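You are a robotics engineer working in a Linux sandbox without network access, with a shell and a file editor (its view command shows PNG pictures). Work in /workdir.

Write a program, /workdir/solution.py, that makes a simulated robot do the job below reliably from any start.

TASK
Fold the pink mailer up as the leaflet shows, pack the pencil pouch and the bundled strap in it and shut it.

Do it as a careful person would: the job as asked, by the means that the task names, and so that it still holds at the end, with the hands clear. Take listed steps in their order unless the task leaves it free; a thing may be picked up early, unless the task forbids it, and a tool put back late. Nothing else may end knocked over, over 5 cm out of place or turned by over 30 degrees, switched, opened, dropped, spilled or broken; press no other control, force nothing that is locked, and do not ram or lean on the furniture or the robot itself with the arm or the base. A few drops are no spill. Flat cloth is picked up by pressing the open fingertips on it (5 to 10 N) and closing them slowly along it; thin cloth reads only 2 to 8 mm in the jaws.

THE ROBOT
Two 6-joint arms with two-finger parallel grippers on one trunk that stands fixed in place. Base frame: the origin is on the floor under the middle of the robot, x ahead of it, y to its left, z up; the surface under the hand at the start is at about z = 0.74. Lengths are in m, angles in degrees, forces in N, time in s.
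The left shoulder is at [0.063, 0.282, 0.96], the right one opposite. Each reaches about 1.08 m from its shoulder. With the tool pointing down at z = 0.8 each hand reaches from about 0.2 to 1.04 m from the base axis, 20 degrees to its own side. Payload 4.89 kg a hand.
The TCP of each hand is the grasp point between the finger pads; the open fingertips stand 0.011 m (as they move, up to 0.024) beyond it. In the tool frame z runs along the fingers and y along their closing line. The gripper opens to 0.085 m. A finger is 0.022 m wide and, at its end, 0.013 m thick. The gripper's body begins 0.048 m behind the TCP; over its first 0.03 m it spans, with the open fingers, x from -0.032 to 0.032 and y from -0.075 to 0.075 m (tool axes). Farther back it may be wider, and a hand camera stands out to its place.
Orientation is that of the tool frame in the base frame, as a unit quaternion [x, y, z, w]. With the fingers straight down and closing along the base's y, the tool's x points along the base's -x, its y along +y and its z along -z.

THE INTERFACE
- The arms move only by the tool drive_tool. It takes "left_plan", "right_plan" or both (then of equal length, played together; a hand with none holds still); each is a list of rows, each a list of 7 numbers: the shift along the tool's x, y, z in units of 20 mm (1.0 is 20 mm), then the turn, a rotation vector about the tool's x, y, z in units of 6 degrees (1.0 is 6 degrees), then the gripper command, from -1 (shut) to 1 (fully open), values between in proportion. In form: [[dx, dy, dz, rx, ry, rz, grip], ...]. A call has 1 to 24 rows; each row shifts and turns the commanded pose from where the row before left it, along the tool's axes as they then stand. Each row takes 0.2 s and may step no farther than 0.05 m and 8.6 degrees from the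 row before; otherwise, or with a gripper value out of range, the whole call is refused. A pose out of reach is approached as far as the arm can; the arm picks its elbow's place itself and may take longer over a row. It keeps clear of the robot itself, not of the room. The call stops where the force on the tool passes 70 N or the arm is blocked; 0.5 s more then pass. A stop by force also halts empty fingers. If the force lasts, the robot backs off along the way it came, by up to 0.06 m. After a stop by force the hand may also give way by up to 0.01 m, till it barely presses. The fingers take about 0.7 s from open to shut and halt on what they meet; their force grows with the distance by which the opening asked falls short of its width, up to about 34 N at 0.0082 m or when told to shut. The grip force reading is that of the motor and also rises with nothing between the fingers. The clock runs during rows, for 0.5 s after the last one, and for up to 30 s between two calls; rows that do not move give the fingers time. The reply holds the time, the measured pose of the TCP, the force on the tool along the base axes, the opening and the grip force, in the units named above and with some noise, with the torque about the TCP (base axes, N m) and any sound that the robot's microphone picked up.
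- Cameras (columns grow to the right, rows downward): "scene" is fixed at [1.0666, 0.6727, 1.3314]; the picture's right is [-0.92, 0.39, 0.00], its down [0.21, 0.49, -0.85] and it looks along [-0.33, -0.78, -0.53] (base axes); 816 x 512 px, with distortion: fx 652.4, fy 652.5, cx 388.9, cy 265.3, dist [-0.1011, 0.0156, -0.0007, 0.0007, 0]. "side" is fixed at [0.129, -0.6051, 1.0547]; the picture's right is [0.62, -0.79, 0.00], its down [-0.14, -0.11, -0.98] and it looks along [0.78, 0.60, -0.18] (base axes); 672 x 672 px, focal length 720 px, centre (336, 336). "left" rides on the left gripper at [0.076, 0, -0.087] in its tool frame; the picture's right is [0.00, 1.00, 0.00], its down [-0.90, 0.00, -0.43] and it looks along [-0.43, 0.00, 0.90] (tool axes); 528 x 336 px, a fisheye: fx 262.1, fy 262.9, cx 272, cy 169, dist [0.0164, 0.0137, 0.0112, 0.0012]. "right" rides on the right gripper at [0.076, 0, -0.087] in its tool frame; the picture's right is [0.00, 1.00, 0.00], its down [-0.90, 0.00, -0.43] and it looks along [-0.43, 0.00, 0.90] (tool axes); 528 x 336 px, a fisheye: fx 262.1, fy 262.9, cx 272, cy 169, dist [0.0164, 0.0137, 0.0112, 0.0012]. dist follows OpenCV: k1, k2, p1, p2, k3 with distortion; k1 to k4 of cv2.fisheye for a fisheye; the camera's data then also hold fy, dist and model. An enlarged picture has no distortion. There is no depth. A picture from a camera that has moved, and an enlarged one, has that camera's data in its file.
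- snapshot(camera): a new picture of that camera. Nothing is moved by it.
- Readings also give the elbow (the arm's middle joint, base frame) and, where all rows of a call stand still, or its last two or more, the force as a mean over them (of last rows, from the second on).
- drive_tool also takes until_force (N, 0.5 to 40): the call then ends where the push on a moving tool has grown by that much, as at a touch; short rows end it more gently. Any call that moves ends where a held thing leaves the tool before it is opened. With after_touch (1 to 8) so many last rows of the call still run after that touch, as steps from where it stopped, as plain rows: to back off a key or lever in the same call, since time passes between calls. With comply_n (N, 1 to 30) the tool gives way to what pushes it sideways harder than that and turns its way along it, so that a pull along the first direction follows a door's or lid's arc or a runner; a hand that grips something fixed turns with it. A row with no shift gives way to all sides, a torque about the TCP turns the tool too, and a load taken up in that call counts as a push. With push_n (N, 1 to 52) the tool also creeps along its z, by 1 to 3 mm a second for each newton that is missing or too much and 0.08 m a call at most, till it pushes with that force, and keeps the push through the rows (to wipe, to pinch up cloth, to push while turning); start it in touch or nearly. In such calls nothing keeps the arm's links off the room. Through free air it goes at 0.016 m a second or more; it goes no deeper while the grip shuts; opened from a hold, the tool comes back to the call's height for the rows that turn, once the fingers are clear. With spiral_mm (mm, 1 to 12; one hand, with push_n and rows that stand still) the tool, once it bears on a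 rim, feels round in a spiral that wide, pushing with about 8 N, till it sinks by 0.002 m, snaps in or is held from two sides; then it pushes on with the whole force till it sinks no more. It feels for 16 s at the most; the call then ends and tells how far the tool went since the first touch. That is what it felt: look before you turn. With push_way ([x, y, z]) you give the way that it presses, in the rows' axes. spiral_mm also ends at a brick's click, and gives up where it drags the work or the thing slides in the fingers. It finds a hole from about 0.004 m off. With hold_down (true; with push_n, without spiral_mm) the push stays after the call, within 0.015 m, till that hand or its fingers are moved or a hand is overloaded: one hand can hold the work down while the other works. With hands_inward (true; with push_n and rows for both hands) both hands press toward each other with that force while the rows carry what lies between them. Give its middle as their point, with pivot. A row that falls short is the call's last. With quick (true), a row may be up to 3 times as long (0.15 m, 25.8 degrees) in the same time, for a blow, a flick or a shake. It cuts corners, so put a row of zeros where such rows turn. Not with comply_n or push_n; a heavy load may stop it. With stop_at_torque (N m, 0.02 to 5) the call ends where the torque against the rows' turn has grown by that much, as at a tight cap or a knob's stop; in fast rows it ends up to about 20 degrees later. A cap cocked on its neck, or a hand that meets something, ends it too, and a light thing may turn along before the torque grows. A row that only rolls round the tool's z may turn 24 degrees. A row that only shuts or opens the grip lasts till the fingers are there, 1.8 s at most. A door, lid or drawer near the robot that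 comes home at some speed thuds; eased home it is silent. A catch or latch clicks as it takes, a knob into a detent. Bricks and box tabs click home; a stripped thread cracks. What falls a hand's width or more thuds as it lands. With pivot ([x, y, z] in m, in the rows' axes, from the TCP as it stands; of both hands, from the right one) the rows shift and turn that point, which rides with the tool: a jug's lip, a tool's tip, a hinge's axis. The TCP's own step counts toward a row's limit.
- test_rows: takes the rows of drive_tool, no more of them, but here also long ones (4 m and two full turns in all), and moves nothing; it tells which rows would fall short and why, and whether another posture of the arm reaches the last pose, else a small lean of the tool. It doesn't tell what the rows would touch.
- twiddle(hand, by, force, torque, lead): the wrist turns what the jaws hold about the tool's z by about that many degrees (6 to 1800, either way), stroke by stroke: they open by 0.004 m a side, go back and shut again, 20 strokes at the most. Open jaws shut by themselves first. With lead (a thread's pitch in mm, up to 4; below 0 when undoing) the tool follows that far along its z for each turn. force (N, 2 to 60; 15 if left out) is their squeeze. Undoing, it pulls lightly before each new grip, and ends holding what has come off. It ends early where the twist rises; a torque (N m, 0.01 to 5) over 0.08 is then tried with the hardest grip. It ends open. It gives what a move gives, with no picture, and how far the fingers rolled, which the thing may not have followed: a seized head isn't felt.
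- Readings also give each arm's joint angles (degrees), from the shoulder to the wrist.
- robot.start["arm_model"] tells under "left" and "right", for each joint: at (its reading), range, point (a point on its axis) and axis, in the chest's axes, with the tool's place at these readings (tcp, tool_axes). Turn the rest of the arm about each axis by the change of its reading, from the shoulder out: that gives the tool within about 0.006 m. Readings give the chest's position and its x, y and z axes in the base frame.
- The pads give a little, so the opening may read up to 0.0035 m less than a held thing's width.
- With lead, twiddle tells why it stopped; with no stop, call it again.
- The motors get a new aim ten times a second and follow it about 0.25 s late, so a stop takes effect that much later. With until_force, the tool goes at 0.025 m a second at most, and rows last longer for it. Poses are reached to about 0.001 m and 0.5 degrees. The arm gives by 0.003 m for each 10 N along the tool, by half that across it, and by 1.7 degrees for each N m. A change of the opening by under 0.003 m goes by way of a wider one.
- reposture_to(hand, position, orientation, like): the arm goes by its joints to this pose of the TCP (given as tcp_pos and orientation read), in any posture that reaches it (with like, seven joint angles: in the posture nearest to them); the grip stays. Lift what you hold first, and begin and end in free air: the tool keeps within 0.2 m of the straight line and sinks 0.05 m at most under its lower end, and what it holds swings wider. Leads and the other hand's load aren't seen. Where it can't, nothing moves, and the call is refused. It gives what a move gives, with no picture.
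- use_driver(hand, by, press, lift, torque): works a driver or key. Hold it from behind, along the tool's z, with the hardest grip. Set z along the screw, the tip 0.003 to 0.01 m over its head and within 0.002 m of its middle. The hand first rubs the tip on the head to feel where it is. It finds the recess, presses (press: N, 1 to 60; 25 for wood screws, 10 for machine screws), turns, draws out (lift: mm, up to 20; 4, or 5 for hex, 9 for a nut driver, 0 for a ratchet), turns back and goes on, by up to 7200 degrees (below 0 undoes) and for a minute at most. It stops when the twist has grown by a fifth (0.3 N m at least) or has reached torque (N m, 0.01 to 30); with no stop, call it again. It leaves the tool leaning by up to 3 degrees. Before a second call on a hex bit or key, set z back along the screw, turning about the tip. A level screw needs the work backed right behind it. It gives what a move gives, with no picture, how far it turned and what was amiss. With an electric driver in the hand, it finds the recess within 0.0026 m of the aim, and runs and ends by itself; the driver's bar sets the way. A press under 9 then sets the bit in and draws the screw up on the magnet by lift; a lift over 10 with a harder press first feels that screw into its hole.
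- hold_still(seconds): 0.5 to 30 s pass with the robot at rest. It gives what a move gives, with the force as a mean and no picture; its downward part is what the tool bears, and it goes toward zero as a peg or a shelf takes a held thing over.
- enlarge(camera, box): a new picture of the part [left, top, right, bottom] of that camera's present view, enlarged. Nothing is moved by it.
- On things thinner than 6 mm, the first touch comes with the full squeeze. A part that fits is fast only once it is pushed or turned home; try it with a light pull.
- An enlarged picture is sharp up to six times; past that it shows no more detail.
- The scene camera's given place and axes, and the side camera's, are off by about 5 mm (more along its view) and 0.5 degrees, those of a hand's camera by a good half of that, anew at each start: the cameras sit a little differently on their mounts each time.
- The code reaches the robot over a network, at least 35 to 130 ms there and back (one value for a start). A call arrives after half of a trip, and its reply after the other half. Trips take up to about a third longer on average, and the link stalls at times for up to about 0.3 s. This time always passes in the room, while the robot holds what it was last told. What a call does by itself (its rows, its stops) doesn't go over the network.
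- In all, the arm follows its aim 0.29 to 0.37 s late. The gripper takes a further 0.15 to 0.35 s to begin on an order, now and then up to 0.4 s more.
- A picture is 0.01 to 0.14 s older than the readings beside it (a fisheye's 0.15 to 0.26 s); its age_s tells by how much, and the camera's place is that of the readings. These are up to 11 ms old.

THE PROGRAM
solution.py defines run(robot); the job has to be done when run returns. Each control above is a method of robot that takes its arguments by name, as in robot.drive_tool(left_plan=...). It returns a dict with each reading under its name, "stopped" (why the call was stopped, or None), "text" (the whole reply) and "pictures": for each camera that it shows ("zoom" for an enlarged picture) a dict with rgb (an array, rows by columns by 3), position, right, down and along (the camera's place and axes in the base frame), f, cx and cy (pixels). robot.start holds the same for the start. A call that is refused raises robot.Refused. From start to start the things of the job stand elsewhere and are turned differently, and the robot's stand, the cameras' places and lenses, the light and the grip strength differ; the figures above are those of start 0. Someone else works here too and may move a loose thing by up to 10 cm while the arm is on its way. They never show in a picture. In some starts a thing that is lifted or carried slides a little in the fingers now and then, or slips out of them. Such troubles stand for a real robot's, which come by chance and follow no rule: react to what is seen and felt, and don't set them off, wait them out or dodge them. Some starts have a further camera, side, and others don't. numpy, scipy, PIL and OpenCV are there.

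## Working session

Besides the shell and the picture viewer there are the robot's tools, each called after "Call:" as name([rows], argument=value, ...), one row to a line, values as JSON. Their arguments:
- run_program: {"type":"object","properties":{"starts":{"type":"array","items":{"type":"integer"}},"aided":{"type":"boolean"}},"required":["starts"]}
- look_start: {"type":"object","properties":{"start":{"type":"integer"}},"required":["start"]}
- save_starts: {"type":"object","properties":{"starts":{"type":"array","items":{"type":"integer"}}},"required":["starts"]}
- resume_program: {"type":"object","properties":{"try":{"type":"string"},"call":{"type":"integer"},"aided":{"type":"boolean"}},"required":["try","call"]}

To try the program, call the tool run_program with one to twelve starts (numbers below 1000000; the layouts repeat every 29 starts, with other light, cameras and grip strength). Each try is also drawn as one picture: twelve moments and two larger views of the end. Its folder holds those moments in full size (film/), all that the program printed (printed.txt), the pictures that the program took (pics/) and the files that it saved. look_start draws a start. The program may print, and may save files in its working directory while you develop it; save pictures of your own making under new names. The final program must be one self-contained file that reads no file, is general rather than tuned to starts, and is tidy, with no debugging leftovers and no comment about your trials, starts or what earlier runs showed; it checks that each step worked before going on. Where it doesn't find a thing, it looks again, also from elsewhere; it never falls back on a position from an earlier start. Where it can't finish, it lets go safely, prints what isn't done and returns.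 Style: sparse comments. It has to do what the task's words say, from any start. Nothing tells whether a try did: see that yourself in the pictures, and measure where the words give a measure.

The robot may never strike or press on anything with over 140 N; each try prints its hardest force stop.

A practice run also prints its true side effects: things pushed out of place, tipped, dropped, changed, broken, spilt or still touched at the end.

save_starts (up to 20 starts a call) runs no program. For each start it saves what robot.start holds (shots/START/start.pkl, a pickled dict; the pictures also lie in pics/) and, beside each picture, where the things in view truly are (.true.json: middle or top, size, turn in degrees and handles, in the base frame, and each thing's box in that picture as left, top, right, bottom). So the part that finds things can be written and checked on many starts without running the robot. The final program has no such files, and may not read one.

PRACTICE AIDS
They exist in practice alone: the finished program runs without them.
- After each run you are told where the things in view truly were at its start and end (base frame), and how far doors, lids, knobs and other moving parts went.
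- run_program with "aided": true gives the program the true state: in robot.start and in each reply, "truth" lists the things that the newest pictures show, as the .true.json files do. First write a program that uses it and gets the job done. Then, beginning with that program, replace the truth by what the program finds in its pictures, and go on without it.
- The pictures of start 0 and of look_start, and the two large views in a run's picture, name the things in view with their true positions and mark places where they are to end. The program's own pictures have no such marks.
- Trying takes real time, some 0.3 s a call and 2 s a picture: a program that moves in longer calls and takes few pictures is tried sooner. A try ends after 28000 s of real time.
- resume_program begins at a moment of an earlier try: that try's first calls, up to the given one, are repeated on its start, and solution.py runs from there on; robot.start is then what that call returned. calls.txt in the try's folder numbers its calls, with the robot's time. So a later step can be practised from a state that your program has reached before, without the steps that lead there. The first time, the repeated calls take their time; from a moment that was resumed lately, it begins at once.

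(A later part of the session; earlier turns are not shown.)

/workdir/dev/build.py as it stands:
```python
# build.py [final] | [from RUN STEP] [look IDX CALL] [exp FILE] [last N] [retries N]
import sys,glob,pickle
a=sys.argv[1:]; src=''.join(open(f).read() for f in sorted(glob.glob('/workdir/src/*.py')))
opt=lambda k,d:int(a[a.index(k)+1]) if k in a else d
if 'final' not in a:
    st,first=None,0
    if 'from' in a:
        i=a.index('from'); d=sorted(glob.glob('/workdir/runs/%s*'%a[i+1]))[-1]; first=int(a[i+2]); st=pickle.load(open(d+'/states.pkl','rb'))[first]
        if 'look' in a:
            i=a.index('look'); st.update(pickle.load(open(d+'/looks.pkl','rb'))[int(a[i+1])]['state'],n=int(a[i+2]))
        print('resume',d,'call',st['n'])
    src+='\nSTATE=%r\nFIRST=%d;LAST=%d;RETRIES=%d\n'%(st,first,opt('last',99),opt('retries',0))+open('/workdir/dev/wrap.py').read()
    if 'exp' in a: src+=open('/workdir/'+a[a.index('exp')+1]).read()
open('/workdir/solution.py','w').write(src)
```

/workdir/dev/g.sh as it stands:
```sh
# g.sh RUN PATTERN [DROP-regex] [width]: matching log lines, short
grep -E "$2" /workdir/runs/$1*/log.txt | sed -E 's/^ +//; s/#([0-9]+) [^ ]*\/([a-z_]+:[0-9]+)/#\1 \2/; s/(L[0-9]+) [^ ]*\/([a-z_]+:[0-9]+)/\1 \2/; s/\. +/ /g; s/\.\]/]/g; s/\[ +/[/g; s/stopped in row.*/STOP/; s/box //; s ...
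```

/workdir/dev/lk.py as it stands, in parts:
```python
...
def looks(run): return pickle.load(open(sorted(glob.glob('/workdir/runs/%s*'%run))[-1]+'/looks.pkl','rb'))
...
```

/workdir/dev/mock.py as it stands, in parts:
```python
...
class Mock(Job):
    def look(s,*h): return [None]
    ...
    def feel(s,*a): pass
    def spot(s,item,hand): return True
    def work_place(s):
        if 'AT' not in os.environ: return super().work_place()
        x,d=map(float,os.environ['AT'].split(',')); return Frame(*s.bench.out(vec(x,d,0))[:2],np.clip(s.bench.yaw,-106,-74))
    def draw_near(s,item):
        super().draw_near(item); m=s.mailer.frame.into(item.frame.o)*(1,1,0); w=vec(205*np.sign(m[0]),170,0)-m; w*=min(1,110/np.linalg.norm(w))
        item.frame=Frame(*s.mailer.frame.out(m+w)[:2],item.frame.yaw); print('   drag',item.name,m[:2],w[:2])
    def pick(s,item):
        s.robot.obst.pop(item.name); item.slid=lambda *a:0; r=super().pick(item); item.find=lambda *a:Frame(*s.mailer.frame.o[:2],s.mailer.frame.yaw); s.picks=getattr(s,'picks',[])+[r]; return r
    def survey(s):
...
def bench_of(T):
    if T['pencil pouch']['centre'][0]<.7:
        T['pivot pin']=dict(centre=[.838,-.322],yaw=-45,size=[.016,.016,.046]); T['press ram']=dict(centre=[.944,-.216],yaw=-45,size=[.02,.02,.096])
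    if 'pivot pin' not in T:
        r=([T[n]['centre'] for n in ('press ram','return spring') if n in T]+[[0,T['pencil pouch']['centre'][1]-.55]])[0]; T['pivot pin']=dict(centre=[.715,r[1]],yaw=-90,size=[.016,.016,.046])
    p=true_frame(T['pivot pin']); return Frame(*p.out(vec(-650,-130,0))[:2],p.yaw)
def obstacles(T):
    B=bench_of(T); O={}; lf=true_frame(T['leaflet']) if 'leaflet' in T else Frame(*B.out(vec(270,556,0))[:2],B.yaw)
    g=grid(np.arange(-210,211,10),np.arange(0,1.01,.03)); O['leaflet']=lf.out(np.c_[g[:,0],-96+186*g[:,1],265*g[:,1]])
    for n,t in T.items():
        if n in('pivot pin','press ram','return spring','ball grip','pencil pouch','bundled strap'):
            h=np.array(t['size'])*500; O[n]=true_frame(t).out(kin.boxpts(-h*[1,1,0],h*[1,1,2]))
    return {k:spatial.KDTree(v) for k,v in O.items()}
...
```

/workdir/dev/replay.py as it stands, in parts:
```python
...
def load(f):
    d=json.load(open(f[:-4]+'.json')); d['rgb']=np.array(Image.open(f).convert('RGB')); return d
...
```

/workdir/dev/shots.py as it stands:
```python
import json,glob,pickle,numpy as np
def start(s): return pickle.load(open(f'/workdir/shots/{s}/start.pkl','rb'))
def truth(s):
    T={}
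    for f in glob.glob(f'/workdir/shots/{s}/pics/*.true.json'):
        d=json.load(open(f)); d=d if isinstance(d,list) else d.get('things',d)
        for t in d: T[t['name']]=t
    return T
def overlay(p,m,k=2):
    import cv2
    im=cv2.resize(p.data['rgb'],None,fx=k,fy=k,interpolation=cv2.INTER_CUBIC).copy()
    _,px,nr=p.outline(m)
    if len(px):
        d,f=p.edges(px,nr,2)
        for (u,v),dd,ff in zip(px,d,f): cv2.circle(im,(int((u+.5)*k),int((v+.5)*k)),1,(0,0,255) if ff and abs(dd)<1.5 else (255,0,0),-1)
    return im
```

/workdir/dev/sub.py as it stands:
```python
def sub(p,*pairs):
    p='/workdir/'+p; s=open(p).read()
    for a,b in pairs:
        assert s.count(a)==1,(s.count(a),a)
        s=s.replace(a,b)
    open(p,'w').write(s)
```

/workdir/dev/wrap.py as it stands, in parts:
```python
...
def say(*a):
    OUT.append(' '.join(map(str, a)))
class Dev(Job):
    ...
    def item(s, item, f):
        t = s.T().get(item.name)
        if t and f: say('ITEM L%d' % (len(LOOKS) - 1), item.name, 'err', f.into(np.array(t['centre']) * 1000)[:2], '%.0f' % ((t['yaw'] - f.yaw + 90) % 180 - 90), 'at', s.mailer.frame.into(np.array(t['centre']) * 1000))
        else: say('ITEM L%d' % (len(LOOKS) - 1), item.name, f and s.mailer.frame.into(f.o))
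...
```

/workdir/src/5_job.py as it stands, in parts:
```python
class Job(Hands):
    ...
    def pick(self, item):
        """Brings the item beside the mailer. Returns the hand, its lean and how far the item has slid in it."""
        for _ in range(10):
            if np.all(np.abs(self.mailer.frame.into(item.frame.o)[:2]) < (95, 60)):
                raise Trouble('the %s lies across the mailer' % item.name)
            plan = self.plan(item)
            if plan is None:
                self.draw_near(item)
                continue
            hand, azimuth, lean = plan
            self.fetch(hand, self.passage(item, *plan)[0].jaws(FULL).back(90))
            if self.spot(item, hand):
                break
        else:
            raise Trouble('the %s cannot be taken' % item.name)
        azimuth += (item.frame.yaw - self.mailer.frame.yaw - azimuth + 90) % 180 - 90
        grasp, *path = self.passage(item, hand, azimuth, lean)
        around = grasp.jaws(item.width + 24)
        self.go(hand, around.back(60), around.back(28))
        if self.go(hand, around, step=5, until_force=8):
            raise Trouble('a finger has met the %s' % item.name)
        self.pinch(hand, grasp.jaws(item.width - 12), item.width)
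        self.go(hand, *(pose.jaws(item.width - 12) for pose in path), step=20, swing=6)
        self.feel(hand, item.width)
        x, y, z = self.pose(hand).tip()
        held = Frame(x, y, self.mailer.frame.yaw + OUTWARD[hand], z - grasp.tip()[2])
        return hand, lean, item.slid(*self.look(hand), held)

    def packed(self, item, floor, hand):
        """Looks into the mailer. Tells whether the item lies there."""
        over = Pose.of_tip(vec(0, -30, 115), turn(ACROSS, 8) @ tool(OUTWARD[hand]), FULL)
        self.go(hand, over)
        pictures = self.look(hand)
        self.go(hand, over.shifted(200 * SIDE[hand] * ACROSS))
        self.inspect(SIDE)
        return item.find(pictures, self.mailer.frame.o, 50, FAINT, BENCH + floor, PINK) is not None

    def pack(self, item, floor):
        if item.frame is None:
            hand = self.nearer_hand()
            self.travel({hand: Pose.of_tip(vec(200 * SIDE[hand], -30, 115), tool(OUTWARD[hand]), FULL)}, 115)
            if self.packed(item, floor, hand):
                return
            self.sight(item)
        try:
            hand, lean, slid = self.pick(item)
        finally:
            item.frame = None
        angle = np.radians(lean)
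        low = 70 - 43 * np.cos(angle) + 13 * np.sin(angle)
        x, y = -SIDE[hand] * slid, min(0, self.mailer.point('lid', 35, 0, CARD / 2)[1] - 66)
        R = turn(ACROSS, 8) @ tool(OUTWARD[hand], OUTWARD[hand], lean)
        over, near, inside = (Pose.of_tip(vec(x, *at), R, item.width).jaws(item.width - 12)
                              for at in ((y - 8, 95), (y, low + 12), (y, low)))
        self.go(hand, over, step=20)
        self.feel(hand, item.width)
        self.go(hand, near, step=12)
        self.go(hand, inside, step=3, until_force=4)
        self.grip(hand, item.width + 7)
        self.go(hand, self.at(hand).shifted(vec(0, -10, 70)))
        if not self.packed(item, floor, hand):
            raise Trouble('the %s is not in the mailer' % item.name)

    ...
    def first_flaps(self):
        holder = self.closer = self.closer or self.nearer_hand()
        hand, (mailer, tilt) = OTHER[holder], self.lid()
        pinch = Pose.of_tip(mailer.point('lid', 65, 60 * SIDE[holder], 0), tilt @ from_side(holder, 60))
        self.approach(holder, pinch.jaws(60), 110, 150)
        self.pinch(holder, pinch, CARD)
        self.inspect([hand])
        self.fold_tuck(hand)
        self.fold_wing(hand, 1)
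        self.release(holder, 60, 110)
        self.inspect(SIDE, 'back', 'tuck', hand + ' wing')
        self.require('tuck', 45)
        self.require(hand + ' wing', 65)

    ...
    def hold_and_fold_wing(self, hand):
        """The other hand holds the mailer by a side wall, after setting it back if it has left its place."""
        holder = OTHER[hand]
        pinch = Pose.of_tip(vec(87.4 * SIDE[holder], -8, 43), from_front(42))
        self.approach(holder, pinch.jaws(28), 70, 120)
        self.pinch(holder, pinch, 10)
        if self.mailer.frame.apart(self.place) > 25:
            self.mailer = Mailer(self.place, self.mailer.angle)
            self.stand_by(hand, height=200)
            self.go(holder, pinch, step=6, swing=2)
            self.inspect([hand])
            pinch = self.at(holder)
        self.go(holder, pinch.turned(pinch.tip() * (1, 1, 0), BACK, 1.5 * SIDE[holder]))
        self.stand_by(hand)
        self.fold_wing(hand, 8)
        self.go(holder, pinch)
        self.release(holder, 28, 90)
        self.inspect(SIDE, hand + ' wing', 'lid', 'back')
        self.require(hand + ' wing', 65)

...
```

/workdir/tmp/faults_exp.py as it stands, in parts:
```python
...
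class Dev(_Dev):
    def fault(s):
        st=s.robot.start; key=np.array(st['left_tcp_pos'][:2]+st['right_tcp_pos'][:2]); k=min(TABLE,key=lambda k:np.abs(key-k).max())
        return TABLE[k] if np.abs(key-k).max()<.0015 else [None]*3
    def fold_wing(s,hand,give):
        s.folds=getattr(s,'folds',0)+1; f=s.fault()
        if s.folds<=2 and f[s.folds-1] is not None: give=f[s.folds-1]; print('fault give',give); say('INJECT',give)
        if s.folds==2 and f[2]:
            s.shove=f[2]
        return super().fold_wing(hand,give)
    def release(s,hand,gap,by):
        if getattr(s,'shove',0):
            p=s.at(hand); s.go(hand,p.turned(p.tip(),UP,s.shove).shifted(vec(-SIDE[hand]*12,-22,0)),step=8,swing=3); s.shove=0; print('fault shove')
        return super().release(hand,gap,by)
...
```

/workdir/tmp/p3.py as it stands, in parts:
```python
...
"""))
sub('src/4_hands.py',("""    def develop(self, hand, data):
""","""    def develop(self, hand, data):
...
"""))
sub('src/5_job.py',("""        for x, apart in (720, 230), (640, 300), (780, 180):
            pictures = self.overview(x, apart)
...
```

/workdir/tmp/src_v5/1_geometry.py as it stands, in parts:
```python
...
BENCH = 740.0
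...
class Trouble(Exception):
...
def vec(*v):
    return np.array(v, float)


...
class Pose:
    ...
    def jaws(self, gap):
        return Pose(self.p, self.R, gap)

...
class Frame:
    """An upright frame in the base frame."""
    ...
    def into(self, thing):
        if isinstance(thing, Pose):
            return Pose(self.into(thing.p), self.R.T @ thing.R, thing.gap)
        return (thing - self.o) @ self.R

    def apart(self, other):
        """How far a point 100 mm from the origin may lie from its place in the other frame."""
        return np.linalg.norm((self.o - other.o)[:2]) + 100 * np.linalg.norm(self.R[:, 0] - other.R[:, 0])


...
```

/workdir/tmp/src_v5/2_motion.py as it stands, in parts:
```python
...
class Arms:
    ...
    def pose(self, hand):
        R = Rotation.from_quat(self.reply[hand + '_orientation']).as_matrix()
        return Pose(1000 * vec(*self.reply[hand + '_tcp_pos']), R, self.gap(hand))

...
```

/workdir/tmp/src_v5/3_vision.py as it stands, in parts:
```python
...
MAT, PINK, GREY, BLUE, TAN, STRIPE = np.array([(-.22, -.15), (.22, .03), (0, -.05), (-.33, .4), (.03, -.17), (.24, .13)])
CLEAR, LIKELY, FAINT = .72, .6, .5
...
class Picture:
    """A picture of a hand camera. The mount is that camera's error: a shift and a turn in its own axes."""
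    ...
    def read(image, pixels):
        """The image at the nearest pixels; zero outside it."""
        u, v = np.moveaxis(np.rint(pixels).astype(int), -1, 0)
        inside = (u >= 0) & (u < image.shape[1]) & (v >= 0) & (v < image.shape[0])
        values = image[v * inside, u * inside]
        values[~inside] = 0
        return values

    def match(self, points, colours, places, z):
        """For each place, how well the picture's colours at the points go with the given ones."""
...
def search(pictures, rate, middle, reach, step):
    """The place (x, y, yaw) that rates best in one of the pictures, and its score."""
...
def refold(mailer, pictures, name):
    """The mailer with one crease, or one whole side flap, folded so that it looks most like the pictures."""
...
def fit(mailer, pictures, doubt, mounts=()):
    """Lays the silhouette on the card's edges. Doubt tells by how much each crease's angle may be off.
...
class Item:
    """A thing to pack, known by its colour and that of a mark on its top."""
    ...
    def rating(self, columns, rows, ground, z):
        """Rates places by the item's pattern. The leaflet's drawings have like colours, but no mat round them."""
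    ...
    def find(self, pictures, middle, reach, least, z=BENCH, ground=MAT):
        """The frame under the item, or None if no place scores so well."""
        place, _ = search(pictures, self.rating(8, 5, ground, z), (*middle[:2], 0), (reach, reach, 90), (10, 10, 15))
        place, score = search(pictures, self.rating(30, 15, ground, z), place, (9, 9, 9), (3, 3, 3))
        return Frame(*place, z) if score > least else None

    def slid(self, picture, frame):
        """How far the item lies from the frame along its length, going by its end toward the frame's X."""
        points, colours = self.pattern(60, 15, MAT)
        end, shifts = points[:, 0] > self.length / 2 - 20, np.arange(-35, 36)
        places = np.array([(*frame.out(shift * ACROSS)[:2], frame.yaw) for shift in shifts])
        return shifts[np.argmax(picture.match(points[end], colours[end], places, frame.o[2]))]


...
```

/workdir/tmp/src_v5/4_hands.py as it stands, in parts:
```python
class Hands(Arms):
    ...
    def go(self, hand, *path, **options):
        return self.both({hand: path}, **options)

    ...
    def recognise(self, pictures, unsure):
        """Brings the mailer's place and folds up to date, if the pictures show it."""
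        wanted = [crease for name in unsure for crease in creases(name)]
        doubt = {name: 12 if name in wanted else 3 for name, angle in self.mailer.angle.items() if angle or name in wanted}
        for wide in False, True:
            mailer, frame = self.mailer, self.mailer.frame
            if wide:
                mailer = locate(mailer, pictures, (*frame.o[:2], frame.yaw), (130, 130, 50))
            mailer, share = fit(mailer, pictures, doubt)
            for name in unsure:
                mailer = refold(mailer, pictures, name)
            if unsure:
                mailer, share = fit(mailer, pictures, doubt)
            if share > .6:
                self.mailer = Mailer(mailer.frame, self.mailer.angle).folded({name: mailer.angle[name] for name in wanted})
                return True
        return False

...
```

```bash
cd /workdir; sed -n '/^class Picture/,/^def search/p' src/3_vision.py; grep -n "^[A-Z].* = " src/3_vision.py; cat dev/replay.py | head -30; python - <<'E'
import glob,re
rows=[]
for f in sorted(glob.glob('/workdir/runs/0[6-9]*/log.txt')):
    if f.split('/')[3][:3]<'070': continue
    L=open(f).read().split('\n'); seq=[l for l in L if l.startswith('  #') and re.match(r'  #\d+ (\S*/)?pack:\d+ ',l)]
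    out=[]
    for i in range(0,len(seq)-4,5):
        g=lambda l:(l.split('[')[1].split(']')[0].replace('.','').split(),l.split('F [')[1].split(']')[0].replace('.','').replace('-0','0').split())
        a,b,c=map(g,seq[i:i+3]); out.append('x%s z%s F%s z%s F%s'%(a[0][0],b[0][2],','.join(b[1]),c[0][2],','.join(c[1])))
    print(f.split('/')[3],' | '.join(out))
E
```

```text
class Picture:
    """A picture of a hand camera. The mount is that camera's error: a shift and a turn in its own axes."""

    def __init__(self, data, mount, gains):
        self.data, self.mount = data, mount
        self.place, self.axes = 1000 * vec(*data['position']), np.array([data[k] for k in ('right', 'down', 'along')])
        red, green, blue = cv2.split(np.minimum(gains * (cv2.GaussianBlur(data['rgb'].astype(np.float32), (0, 0), .7) + 5), 260))
        self.reds, light = (red, red - green), np.max([red, green, blue], 0)
        self.colour = np.dstack([np.log(red / green).clip(-.35, .3), np.log(blue / green).clip(-.45, .45)])
        light /= np.percentile(light, 85)
        self.lit = light > np.where(blue > 1.35 * green, .2, .42)
        self.card = self.lit & (self.colour[..., 1] > -.17) & (red < 2 * green) & ((red > 1.04 * green) | (red > 250))
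        self.green = (light > .25) & (self.colour[..., 0] < -.11) & (self.colour[..., 1] < .35 * self.colour[..., 0] + .03)
        self.colour[self.lit & ~self.card, 0] = self.colour[self.lit & ~self.card, 0].clip(None, .04)

    def project(self, points, mount=None):
        mount, data = self.mount if mount is None else mount, self.data
        d = ((points - self.place) @ self.axes.T - mount[:3]) @ cv2.Rodrigues(np.radians(mount[3:]))[0]
        radius = np.hypot(d[..., 0], d[..., 1]) + 1e-9
        angle = np.arctan2(radius, d[..., 2]).clip(None, 1.5)
        scale = angle * np.polyval([*data['dist'][::-1], 1], angle ** 2) / radius
        return d[..., :2] * scale[..., None] * (data['f'], data['fy']) + (data['cx'], data['cy'])

    @staticmethod
    def read(image, pixels):
        """The image at the nearest pixels; zero outside it."""
        u, v = np.moveaxis(np.rint(pixels).astype(int), -1, 0)
        inside = (u >= 0) & (u < image.shape[1]) & (v >= 0) & (v < image.shape[0])
        values = image[v * inside, u * inside]
        values[~inside] = 0
        return values

    def match(self, points, colours, places, z):
        """For each place, how well the picture's colours at the points go with the given ones."""
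        scores = []
        for some in np.array_split(places, len(places) * len(points) // 300000 + 1):
            pixels = self.project(placed(points, some, z))
            weight = self.read(self.lit | self.green, pixels)[..., None]
            count = weight.sum(1, keepdims=True) + 1e-6
            seen, wanted = (weight * (c - (weight * c).sum(1, keepdims=True) / count)
                            for c in (self.read(self.colour, pixels), colours))
            noise = .04 ** 2 * len(points)
            scores.append((seen * wanted).sum((1, 2)) / np.sqrt(((seen ** 2).sum((1, 2)) + noise) * spread(colours)))
        return np.concatenate(scores)

    def shape(self, pixels):
        """The mask of the mailer whose rim falls on these pixels."""
        mask = np.zeros(self.lit.shape, np.uint8)
        for name in PANELS:
            cv2.fillPoly(mask, [np.rint(16 * pixels[OWNER == name]).astype(np.int32)], 1, shift=4)
        return mask > 0

    def likeness(self, mailer):
        mask = self.shape(self.project(mailer.frame.out(mailer.rim()[0])))
        return np.corrcoef(np.r_[mask[self.lit], 0, 1], np.r_[self.colour[self.lit, 0], 0, 0])[0, 1]

    def outline(self, mailer):
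        """The rim points on the mailer's silhouette: their numbers, pixels and outward normals, longer where near."""
        points, along, outward = mailer.rim()
        face, sight = np.cross(outward, along), mailer.frame.into(self.place) - points
        facing = np.sum(face * unit(sight), 1)
        far_side = np.sum(outward * sight, 1) < 0
        middle, ahead, beyond, edge = (self.project(mailer.frame.out(points + d)) for d in (
            0, along, outward, face * (CARD / 2 * np.sign(facing) * far_side)[:, None]))
        normal = unit((ahead - middle)[:, ::-1] * (1, -1) + 1e-9)
        normal *= np.sign(np.sum(normal * (beyond - middle), 1, keepdims=True) + 1e-9)
        normal *= (300 / np.linalg.norm(sight, axis=1, keepdims=True)).clip(1, 3)
        mask = self.shape(middle)
        keep = (np.abs(facing) > .2) & self.read(mask, middle - 4 * normal) & self.read(self.lit, middle - 4 * normal)
        for by in (2.5, 5):
            keep &= ~self.read(mask, middle + by * normal) & self.read(np.ones_like(mask), middle + by * normal)
        return np.flatnonzero(keep), edge[keep], normal[keep]

    def edges(self, pixels, normal, reach):
        """How far along each normal the card ends, and whether it does within the reach."""
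        steps = np.arange(-reach - 3, reach + 3.1, .5)
        line = pixels[:, None] + steps[:, None] * normal[:, None]
        profiles = [ndimage.map_coordinates(image, line.T[::-1], order=1, mode='nearest').T for image in self.reds]
        drop = -ndimage.gaussian_filter1d(profiles, 2, order=1).min(0)
        peaks = (drop == ndimage.maximum_filter1d(drop, 3)) & (drop > 1.5) & (np.abs(steps) <= reach)
        peaks &= self.read(self.card, line - 3 * normal[:, None])
        best = np.argmax((peaks * drop / (1 + .5 * (steps / reach) ** 2))[:, 1:-1], 1) + 1
        before, peak, after = (drop[np.arange(len(best)), best + i] for i in (-1, 0, 1))
        found = peaks.any(1)
        return found * (steps[best] + .25 * (after - before) / (2 * peak - before - after).clip(1e-6)), found


def spread(colours):
    return np.sum((colours - colours.mean(0)) ** 2)


def search(pictures, rate, middle, reach, step):
4:MAT, PINK, GREY, BLUE, TAN, STRIPE = np.array([(-.22, -.15), (.22, .03), (0, -.05), (-.33, .4), (.03, -.17), (.24, .13)])
5:CLEAR, LIKELY, FAINT = .72, .6, .5
# replay.py RUN : repeats the survey on the run's saved pictures
import sys,glob,json; sys.path.insert(0,'/workdir/dev')
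from mock import *
from PIL import Image
def load(f):
    d=json.load(open(f[:-4]+'.json')); d['rgb']=np.array(Image.open(f).convert('RGB')); return d
def surveyed(run):
    n=int(run.split('start')[1]); b=Bot(n%29); b.obst={}; j=Job(b)
    fs=[f for f in sorted(glob.glob(run+'/pics/*.png')) if '/000_' not in f]
    j.look=lambda *hs:[j.develop(h,load(fs.pop(0))) for h in hs]
    j.survey(); return j,truth(n%29),fs
if __name__=='__main__':
  np.set_printoptions(precision=1)
  for run in sorted(sum((glob.glob('/workdir/runs/%s*'%a) for a in sys.argv[1:]),[])):
    j,T,_=surveyed(run); B=bench_of(T)
    print(run,'mailer',j.mailer.frame.o[:2],'bench',j.bench.o[:2],'%.0f'%j.bench.yaw,'true',B.o[:2])
    for it in j.items: print('  ',it.name,it.frame and (it.frame.o[:2],it.frame.yaw),'true',B.into(true_frame(T[it.name]).o)[:2])
    j.expect({'front':72}); p=j.work_place(); print('   place',p.o[:2],p.yaw,j.bench.into(p.o)[:2])
070_start12 x1 z40 F-1,0,-1 z27 F0,-1,0 | x-3 z38 F-1,0,0 z28 F0,0,0
070_start17 x-1 z42 F-1,0,-1 z32 F0,0,-1 | x-3 z40 F1,0,1 z29 F0,1,3
070_start18 x-10 z45 F0,0,0 z30 F0,0,1 | x1 z38 F0,0,0 z28 F0,0,0
070_start19 x-2 z39 F1,1,0 z27 F-1,0,-1 | x-200 z95 F0,1,0 z38 F-1,1,1
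071_start30 x-7 z38 F1,0,-1 z28 F0,0,-1 | x-1 z39 F0,0,-1 z28 F0,0,1
071_start39 x-0 z38 F0,0,-1 z29 F0,-1,0 | x0 z40 F0,1,-1 z27 F0,0,0
071_start43 x3 z40 F0,0,0 z27 F0,0,-2 | x-5 z42 F0,0,-1 z31 F0,0,0
071_start45 x-1 z40 F0,0,0 z26 F0,0,0
071_start58 x-3 z39 F1,0,0 z27 F0,0,-1 | x2 z38 F0,0,0 z27 F0,0,-1
071_start62 x-1 z43 F0,-1,0 z31 F0,-1,0 | x-1 z40 F0,0,0 z28 F0,0,1
071_start65 x15 z48 F0,0,-1 z34 F0,0,-1 | x-5 z39 F0,1,-1 z29 F0,0,1
071_start67 x-4 z40 F0,1,0 z27 F-1,0,0 | x-1 z40 F0,0,0 z29 F1,0,2
072_start45 x-7 z39 F0,0,0 z27 F0,0,-1 | x-3 z44 F0,0,0 z35 F-1,-1,1
072_start59 x-7 z38 F0,-1,0 z26 F0,0,-1 | x-1 z38 F0,-1,-1 z28 F1,0,0
072_start68 x-3 z39 F1,1,0 z28 F0,0,0 | x2 z37 F0,0,0 z28 F1,1,0
072_start72 x1 z40 F-1,0,-1 z27 F0,1,0 | x-7 z42 F0,-1,0 z31 F0,1,0
075_start22 x-1 z39 F-1,0,0 z28 F0,0,0 | x2 z38 F0,0,0 z28 F0,-2,2
075_start23 x-201 z96 F0,-1,0 z39 F0,-1,0 | x-4 z95 F0,-1,0 z41 F0,0,-1
075_start42 x5 z41 F1,0,-1 z31 F-1,1,0 | x-1 z38 F0,1,0 z30 F0,0,0
075_start51 x-5 z41 F0,0,0 z28 F-1,-1,0 | x-3 z41 F1,0,0 z28 F-1,0,0
077_start107 x-200 z94 F0,0,1 z39 F0,0,-1 | x-2 z94 F1,0,0 z39 F0,1,-1
077_start112 x2 z40 F1,-1,0 z27 F0,0,-1 | x0 z39 F0,0,0 z28 F0,0,1
077_start53 x-1 z39 F0,1,0 z27 F0,0,1 | x-3 z39 F0,1,-1 z28 F1,-1,3
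077_start71 x-5 z43 F0,0,-1 z31 F0,0,0 | x-3 z37 F0,0,-1 z28 F1,0,0
077_start87 x-6 z38 F0,0,-1 z27 F0,0,0 | x-2 z38 F0,0,-1 z28 F0,0,1
077_start94 x-199 z98 F0,0,0 z38 F0,1,0 | x-5 z95 F0,0,0 z38 F-1,-1,-1
087_start1009 x-2 z39 F0,-1,0 z27 F0,1,-1 | x-1 z39 F-1,0,0 z32 F0,1,1
087_start1025 x-3 z41 F0,-1,0 z26 F0,1,-1 | x-2 z37 F0,0,-1 z28 F0,0,2
087_start1030 x6 z43 F1,0,-1 z31 F0,0,0 | x-0 z40 F0,1,-1 z27 F-1,0,-1
087_start1035 x-6 z40 F0,0,0 z28 F1,1,1 | x1 z37 F0,0,0 z27 F0,0,0
087_start1053 x3 z40 F0,-1,-1 z28 F-1,0,0 | x3 z38 F0,0,0 z27 F0,0,1
087_start1063 x-1 z40 F1,-1,0 z27 F1,0,-1 | x0 z38 F0,1,1 z29 F-1,0,-1
087_start1084 x-4 z38 F0,-1,0 z27 F-1,1,-1 | x1 z39 F0,0,-1 z28 F-1,-1,2
087_start485474 x-7 z41 F1,-1,0 z27 F0,0,-1 | x-5 z42 F0,0,1 z32 F0,1,1
089_start150 x-2 z39 F0,0,0 z28 F0,0,0 | x0 z40 F1,0,0 z28 F1,0,2
089_start200180 x-4 z40 F-1,0,0 z26 F1,0,-1 | x-1 z40 F0,-1,-1 z28 F1,0,1
090_start1001 x7 z42 F0,0,0 z31 F1,0,-1 | x-201 z92 F0,0,0 z40 F0,0,1
090_start1008 x-2 z41 F0,1,-1 z27 F0,1,0 | x-1 z41 F0,0,0 z27 F0,0,1
090_start1016 x-15 z42 F0,-1,8 z31 F-1,0,10 | x-3 z45 F5,2,11 z34 F4,2,10
090_start1020 x-0 z39 F0,0,0 z27 F-1,0,0 | x-2 z39 F0,-1,0 z27 F0,-1,0
090_start1025 x-1 z39 F0,0,0 z30 F0,0,-1 | x1 z38 F0,0,0 z28 F-1,-1,-1
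090_start1031 x-6 z39 F0,0,-1 z27 F-1,0,0 | x-4 z43 F0,0,-1 z31 F0,0,-1
090_start1037 x-6 z39 F0,0,-1 z27 F0,0,0 | x201 z95 F0,0,0 z39 F0,0,-1
090_start1049 x-200 z95 F-1,0,0 z37 F0,0,0 | x3 z96 F0,0,0 z39 F-1,0,-1
```

```bash
cd /workdir; cat > dev/packed.py <<'E'
import sys,glob,pickle; sys.path.insert(0,'/workdir/dev')
from mock import *
np.set_printoptions(precision=0)
items=[Item('pencil pouch', (125, 50, 18), GREY, STRIPE, (125, 12)),Item('bundled strap', (110, 36, 16), BLUE, TAN, (42, 36))]
for f in sorted(sum((glob.glob('/workdir/runs/%s*/looks.pkl'%a) for a in sys.argv[1:]),[])):
    L=pickle.load(open(f,'rb')); out=[]
    S=pickle.load(open(f.replace('looks','states'),'rb'))
    for l in L:
        if 'packed' not in l['where'] or len(l['hands'])!=1: continue
        it=items[int(9 in S and l['n']>S[9]['n'])]; floor=3 if it is items[0] else 21; h=l['hands'][0]; F=Frame(*l['state']['frame'])
        g=l.get('gains',{}).get(h,np.ones(3,np.float32)); P=[Picture(l['data'][0],np.array(l['state']['mount'][h]),g)]
        z=BENCH+floor
        place,_=search(P,it.rating(8,5,PINK,z),(*F.o[:2],0),(50,50,90),(10,10,15)); place,sc=search(P,it.rating(30,15,PINK,z),place,(9,9,9),(3,3,3))
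        t=l['truth'].get(it.name); e=F.into(vec(*place[:2],z))
        out.append('%s %.2f %s %3.0f true %s'%(it.name[0],sc,e[:2],(place[2]-F.yaw+90)%180-90,t and F.into(1000*np.array(t['centre']))))
    print(f.split('/')[3][:14],' | '.join(out))
E
python dev/packed.py 087 089 090 077; cat dev/allk.py
```

```text
077_start107 p 0.33 [ 69. -53.]   1 true [-233.  119.    9.] | p 0.88 [ 0. -5.]  -1 true [-2. -6. 12.] | b 0.86 [-1. -8.]  -0 true [-0. -6. 29.]
077_start112 p 0.89 [ 3. -5.]   0 true [ 1. -6. 12.] | b 0.88 [-1. -5.]  -0 true [-1. -4. 29.]
077_start53 p 0.88 [ 1. -6.]   1 true [-1. -5. 12.] | b 0.89 [-1. -8.]  -0 true [-0. -7. 29.]
077_start71 p 0.88 [-3. -5.]   1 true [-4. -5. 12.] | b 0.89 [-1. -5.]   0 true [ 1. -6. 29.]
077_start87 p 0.85 [-3. -6.]   0 true [-5. -7. 12.] | b 0.88 [-2. -7.]  -0 true [-1. -6. 29.]
077_start94 p 0.28 [ 31. -55.]  -1 true [-140.  248.    9.] | p 0.90 [-3. -6.]   0 true [-4. -5. 12.] | b 0.89 [-1. -7.]   0 true [-0. -6. 29.]
087_start1009 p 0.89 [-1. -7.]   0 true [-1. -7. 12.] | b 0.88 [ -1. -10.]  -0 true [-1. -9. 29.]
087_start1025 p 0.83 [ 3. -7.]  -0 true [-1. -8. 12.] | b 0.88 [-1. -9.]  -0 true [ 1. -7. 29.]
087_start1030 p 0.86 [ 7. -6.]  -1 true [ 4. -6. 12.] | b 0.87 [-1. -9.]   0 true [-1. -7. 29.]
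087_start1035 p 0.87 [-5. -6.]   0 true [-6. -6. 12.] | b 0.87 [ 0. -8.]  -0 true [ 0. -7. 29.]
087_start1053 p 0.86 [-2. -7.]   0 true [-1. -8. 12.] | b 0.88 [-1. -8.]  -0 true [-0. -7. 29.]
087_start1063 p 0.86 [ 3. -6.]  -0 true [-0. -6. 12.] | b 0.87 [-1. -8.]  -0 true [ 1. -6. 29.]
087_start1084 p 0.81 [ -0. -10.]  -0 true [ -3. -11.  12.] | b 0.87 [ 0. -8.]   0 true [ 1. -8. 29.]
087_start48547 p 0.80 [-0. -6.]  -1 true [-3. -6. 12.] | b 0.88 [-3. -9.]  -1 true [-3. -7. 29.]
089_start150 p 0.86 [-1. -7.]   0 true [-3. -7. 12.] | b 0.86 [-1. -7.]   1 true [-1. -5. 29.]
089_start20018 p 0.87 [-1. -9.]   0 true [ -4. -10.  12.] | b 0.89 [ 0. -6.]   1 true [ 2. -5. 29.]
090_start1001 p 0.88 [ 4. -6.]   0 true [ 2. -6. 12.] | b 0.23 [-5. -7.]   2 true [201. 207.   8.] | b 0.86 [-1. -5.]  -0 true [-1. -6. 29.]
090_start1008 p 0.88 [ 0. -7.]   0 true [-3. -7. 12.] | b 0.86 [ 0. -6.]   0 true [ 0. -6. 29.]
090_start1016 p 0.51 [-71.   7.] -13 true [-61.  -7.  51.] | b 0.74 [-1. -8.]  -0 true [ 2. -7. 34.]
090_start1020 p 0.90 [-1. -8.]  -0 true [-1. -6. 12.] | b 0.87 [-1. -6.]  -0 true [-0. -7. 29.]
090_start1025 p 0.85 [-1. -6.]  -0 true [-1. -7. 12.] | b 0.88 [-2. -8.]  -0 true [-1. -6. 29.]
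090_start1031 p 0.87 [-5. -9.]   1 true [-6. -7. 12.] | b 0.88 [-2. -6.]   0 true [ 1. -6. 29.]
090_start1037 p 0.84 [-0. -6.]   0 true [-4. -6. 12.] | b 0.22 [  2. -25.]   5 true [201. 115.   8.] | b 0.87 [-1. -5.]  -0 true [-0. -6. 29.]
090_start1049 p 0.31 [ 29. -56.]  -4 true [-182.  156.    9.] | p 0.88 [ 1. -9.]   1 true [ 1. -9. 12.] | b 0.88 [ 0. -9.]  -0 true [ 1. -9. 29.]
# allk.py RUN.. : refit all saved looks, print share and errors against truth
import sys; sys.path.insert(0,'/workdir/dev')
from lk import *
import lk
TN = {'front': 'front wall', 'back': 'back wall', 'lid': 'lid', 'tuck': 'tuck flap'}
for h in SIDE: TN.update({h + ' front ear': h + ' front ear', h + ' back ear': h + ' back ear', h + ' wing': h + ' lid wing', h + ' outer': h + ' outer wall', h + ' top': h + ' wall top', h + ' inner': h + ' inner wall'})
_f=lk.fit; Q=[]
def f(*a):
    m,q=_f(*a); Q.append(round(float(q),2)); return m,q
lk.fit=f
def one(a):
    r,i=a; l=looks(r)[i]
    if 'unsure' not in l: return
    h=Hands.__new__(Hands); h.mailer=prior(l); Q.clear(); t=time.time(); ok=h.recognise(pics(l),l['unsure']); T=l['truth']; out=''
    if 'pink mailer' in T:
        m=T['pink mailer']; a=m['yaw']
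        if 'left outer wall' in T and 'right outer wall' in T:
            d=np.array(T['right outer wall']['pivot'])-T['left outer wall']['pivot']; a=np.degrees(np.arctan2(d[1],d[0]))
        e=h.mailer.frame.into(np.array(m['centre'])*1000); out='%.1f %.1f y%.1f'%(e[0],e[1],a-h.mailer.frame.yaw)
    for n,tn in TN.items():
        if tn in T and abs(T[tn]['now']-h.mailer.angle[n])>3 and (h.mailer.angle[n] or T[tn]['now']>5): out+=' %s=%.0f(%.0f)'%(''.join(w[0] for w in n.split()),T[tn]['now'],h.mailer.angle[n])
    return '%s L%d %s %s %s %s'%(r[4:],i,l['where'][-16:],'' if ok else 'FAIL',Q[-2:],out)
if __name__=='__main__':
    from multiprocessing import Pool
    jobs=[(r,i) for r in sys.argv[1:] for i in range(len(looks(r)))]
    for o in Pool(4).map(one,jobs):
        if o: print(o)
```

```bash
cd /workdir; python - <<'E'
import sys; sys.path.insert(0,'dev')
from sub import sub
sub('src/5_job.py',
('''        """Brings the item beside the mailer. Returns the hand, its lean and how far the item has slid in it."""''',
 '''        """Brings the item beside the mailer. Returns the hand, its lean, its path and how far the item has slid in it."""'''),
("""        self.go(hand, *(pose.jaws(item.width - 12) for pose in path), step=20, swing=6)
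""","""        path = [pose.jaws(item.width - 12) for pose in path]
        self.go(hand, *path, step=20, swing=6)
"""),
("return hand, lean, item.slid(*self.look(hand), held)","return hand, lean, path, item.slid(*self.look(hand), held)"),
("""        return item.find(pictures, self.mailer.frame.o, 50, FAINT, BENCH + floor, PINK) is not None
""","""        found = item.find(pictures, self.mailer.frame.o, 50, FAINT, BENCH + floor, PINK)
        return found is not None and abs(self.mailer.frame.into(found.o)[0]) < 30
"""),
("hand, lean, slid = self.pick(item)","hand, lean, path, slid = self.pick(item)"),
("""        self.go(hand, near, step=12)
""","""        if self.go(hand, near, step=5, until_force=4):
            self.go(hand, over, *path[::-1], step=20, swing=6)
            raise Trouble('the %s has met a wall' % item.name)
"""))
sub('src/4_hands.py',
("""            for name in unsure:
                mailer = refold(mailer, pictures, name)
            if unsure:
                mailer, share = fit(mailer, pictures, doubt)
""","""            for _ in range(3 if unsure else 0):
                frame = mailer.frame
                for name in unsure:
                    mailer = refold(mailer, pictures, name)
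                mailer, share = fit(mailer, pictures, doubt)
                if mailer.frame.apart(frame) < 6:
                    break
"""))
sub('dev/mock.py',("s.picks=getattr(s,'picks',[])+[r]","s.picks=getattr(s,'picks',[])+[r[:2]]"))
E
sed -n '/^def refold/,/^def lid_fold/p' src/3_vision.py; cat dev/lk.py | head -30
```

```text
def refold(mailer, pictures, name):
    """The mailer with one crease, or one whole side flap, folded so that it looks most like the pictures."""
    def merit(trial):
        change = abs(trial.angle[names[0]] - mailer.angle[names[0]])
        return np.mean([picture.likeness(trial) for picture in pictures]) - 3e-5 * change

    names, shapes = creases(name), SIDE_SHAPES if name in SIDE else grid(range(0, 121, 10))
    return max([mailer] + [mailer.folded(dict(zip(names, shape))) for shape in shapes], key=merit)


def lid_fold(mailer, pictures):
# lk.py RUN idx.. : refit saved looks, overlay -> tmp/m.png
import sys,glob,time; sys.path.insert(0,'/workdir/dev')
from shots import *
from PIL import Image
exec(''.join(open(f).read() for f in sorted(glob.glob('/workdir/src/*.py'))))
np.set_printoptions(precision=1,suppress=True,linewidth=200)
def looks(run): return pickle.load(open(sorted(glob.glob('/workdir/runs/%s*'%run))[-1]+'/looks.pkl','rb'))
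def pics(l): return [Picture(d,np.array(l['state']['mount'][h]),l.get('gains',{}).get(h,1)) for h,d in zip(l['hands'],l['data'])]
def prior(l): return Mailer(Frame(*l['state']['frame']),l['state']['angle'])
def sheet(tiles,cols,k=1):
    tiles=tiles+[tiles[0]*0]*(-len(tiles)%cols); im=np.vstack([np.hstack(tiles[i:i+cols]) for i in range(0,len(tiles),cols)])
    Image.fromarray(cv2.resize(im,None,fx=k,fy=k,interpolation=cv2.INTER_AREA)).save('/workdir/tmp/m.png')
if __name__=='__main__':
    L=looks(sys.argv[1]); tiles=[]
    for i in map(int,sys.argv[2:]):
        l=L[i]; P=pics(l); h=Hands.__new__(Hands); h.mailer=prior(l); t=time.time()
        ok=h.recognise(P,l['unsure']) if 'unsure' in l else None
        print(i,l['where'],ok,'%.1fs'%(time.time()-t),{k:round(v) for k,v in h.mailer.angle.items() if v})
        tiles+=[overlay(p,h.mailer) for p in P]
    n=len(tiles); sheet(tiles,1 if n==1 else 2 if n<5 else 3,1 if n==1 else .7 if n<5 else .48)
```

```bash
cd /workdir; timeout 500 python dev/allk.py 090_start1001 090_start1020 > tmp/allk_new.txt; grep -c . tmp/allk_new.txt; grep "FAIL\|L3[5-9]\|L4" tmp/allk_new.txt | cut -c1-150; python - <<'E'
import re
bad=0
for l in open('/workdir/tmp/allk_new.txt'):
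    m=re.search(r'\] (-?[\d.]+) (-?[\d.]+) y(-?[\d.]+)',l)
    if m and max(abs(float(x)) for x in m.groups())>2.5: print('OFF',l.strip()[:150])
E
```

```text
65
start1001 L4 raise_front:913  [0.94, 0.94] 0.2 -0.8 y-0.2
start1001 L35 1317/packed:1291  [0.92] -0.2 -0.8 y0.1 li=87(90) ri=87(90)
start1001 L36 first_flaps:1359  [0.83] 0.6 -1.5 y0.1 li=87(90)
start1001 L37 first_flaps:1363  [0.93, 0.93] -0.0 -1.2 y-0.2 li=87(90) rw=90(98) ri=87(90)
start1001 L38 d_fold_wing:1387  [0.64, 0.92] 0.5 -1.2 y0.1 rw=90(98)
start1001 L39 shut:1460  [0.64, 0.87] 0.8 -0.6 y-0.3 t=54(60) lw=84(91) rw=90(98)
start1001 L40 recover:1468  [0.9, 0.91] 0.6 -0.9 y-0.5 lw=84(91) rw=90(98)
start1001 L41 shut:1460  [0.81, 0.81] 0.6 -3.3 y-0.0
start1020 L4 raise_front:913  [0.95, 0.95] 1.3 0.7 y-0.3
start1020 L35 d_fold_wing:1380  [0.98] 0.6 -0.0 y0.7 b=91(85) lt=94(90) li=85(90) rw=90(86)
start1020 L36 d_fold_wing:1387  [0.92, 0.92] 0.2 -1.5 y0.5 lw=91(76) lt=94(90) li=86(90) rw=90(86)
start1020 L37 d_fold_wing:1387  [0.92, 0.92] 0.6 -1.2 y0.1 lw=90(76) rw=95(57)
start1020 L38 recover:1468  [0.89, 0.87] -0.0 -1.4 y0.2 lw=90(76) rw=95(57)
start1020 L39 /mend_wings:1412  [0.9, 0.91] 0.4 -1.2 y0.2 lw=90(76) rw=95(57)
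start1020 L40 d_fold_wing:1387  [0.91, 0.91] -0.0 -1.4 y0.1 lw=95(101) rw=95(57)
start1020 L41 d_fold_wing:1387  [0.92, 0.9] 0.7 -1.4 y-0.0 lw=95(101) rw=98(85)
start1020 L42 shut:1460  [0.79, 0.79] -0.3 -4.8 y-0.1 lw=95(90) rw=94(90)
OFF start1001 L41 shut:1460  [0.81, 0.81] 0.6 -3.3 y-0.0
OFF start1020 L42 shut:1460  [0.79, 0.79] -0.3 -4.8 y-0.1 lw=95(90) rw=94(90)
```

```bash
cd /workdir; sed -i "s/self.require(hand + ' wing', 65)/self.require(hand + ' wing', 50)/" src/5_job.py; for s in 1037 1049 1031; do grep "fold_wing:13\(49\|50\)" runs/090_start$s/log.txt | sed -E 's/ (lfe|lbe|rfe|rbe|lo|ro|lt|rt|li|ri)=[0-9]+//g' | cut -c42-170; grep -A1 "STEP 12" -B1 runs/090_start$s/log.txt | head -1 | sed -E 's/ (lfe|lbe|rfe|rbe|lo|ro|lt|rt|li|ri)=[0-9]+(\([0-9]+\))?//g'; done
python - <<'E'
import sys; sys.path.insert(0,'dev')
from sub import sub
sub('dev/wingfault.py',("else [None]*3","else [None]*5"),("""    def release(s,hand,gap,by):""","""    def spot(s,item,hand):
        r=super().spot(item,hand); s.off=getattr(s,'off',None) or dict(zip(s.items,s.fault()[3:]),done=0)
        if r and s.pose(hand).gap>60 and s.off.get(item):
            d=s.off.pop(item); a=item.frame.R[:,0]; a=a*np.sign(a@s.pose(hand).R[:,0]); item.frame=Frame(*(item.frame.o-d*a)[:2],item.frame.yaw); print('fault offset',item.name,d); say('INJECT offset',d)
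        return r
    def release(s,hand,gap,by):"""))
E
python dev/wingfault.py "1016:-14,,,53, 1008:,,,-50,45 1020:,,,33,-45 1001:,-38,8,,28"; python dev/build.py retries 8 exp tmp/faults_exp.py; timeout 200 python dev/mock.py 5
```

```text
 l [-43.  49. 104.] w0.0 F [-1. -5. -1.] box -3.0 4.2 y-1.5 t0 | b=86 t=59 lw=172  
 l [-144.   34.  134.] w0.0 F [-0. -0. -0.] box -2.0 2.2 y-0.4 t0 | b=86 t=59 lw=90  
 r [ 43.  51. 107.] w0.0 F [-0. -2. -0.] box -0.9 1.0 y0.4 t1 | l=-6 t=59 lw=90 rw=171  
 r [146.  32. 134.] w0.0 F [-0. -0.  0.] box -0.9 1.0 y0.4 t1 | f=86 b=86 lw=90 rw=89  
SEE #362 L38 hold_and_fold_wing:1387 True [0.92, 0.91] box -0.3 1.3 y-0.8 t0 | lw=90(82) rw=89(98)
 r [ 42.  46. 105.] w0.0 F [ 1. -3. -0.] box 1.6 1.5 y2.0 t0 | b=86 t=60 rw=172  
 r [144.  31. 136.] w0.0 F [-1. -0.  1.] box 0.6 0.5 y0.8 t0 | b=86 t=60 rw=90  
 l [-42.  53. 106.] w0.0 F [-1. -2. -1.] box -0.1 1.9 y-0.9 t1 | f=86 l=-6 t=59 lw=172 rw=90  
 l [-144.   32.  136.] w0.0 F [ 1. -0.  0.] box -0.1 0.9 y-0.9 t1 | f=86 b=85 lw=91 rw=90  
SEE #378 L40 hold_and_fold_wing:1387 True [0.92, 0.92] box -0.2 -1.1 y-0.0 t0 | lw=91(97) rw=90
 r [ 43.  47. 104.] w0.0 F [ 2. -1. -1.] box 0.6 3.2 y0.9 t0 | b=86 t=58 rw=172  
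 r [145.  32. 135.] w0.0 F [-0.  0.  0.] box 0.3 2.2 y0.2 t0 | b=86 t=58 rw=90  
 l [-44.  53. 106.] w0.1 F [-0. -2. -1.] box 1.7 2.7 y-1.3 t1 | l=-6 t=58 lw=172 rw=90  
 l [-145.   32.  135.] w0.1 F [0. 0. 0.] box 1.1 0.8 y-0.3 t0 | f=86 b=85 lw=90 rw=90  
SEE #308 L32 hold_and_fold_wing:1387 True [0.93, 0.93] box -0.1 -0.1 y-0.1 t0 | lw=89(98) rw=90(84)
5 at [665. -50.] -90.0 left [('left', 0), ('right', 0)] calls 250 t487
     acking the pouch | left box 2 ('fol', ['pack:1322'])
```

```bash
cd /workdir; sed -i "s/self.fold_wing(hand, 8)/self.fold_wing(hand, 10)/" src/5_job.py; python dev/build.py retries 8 exp tmp/faults_exp.py; grep -c "fold_wing(hand, 10)" solution.py
```

```text
1
```

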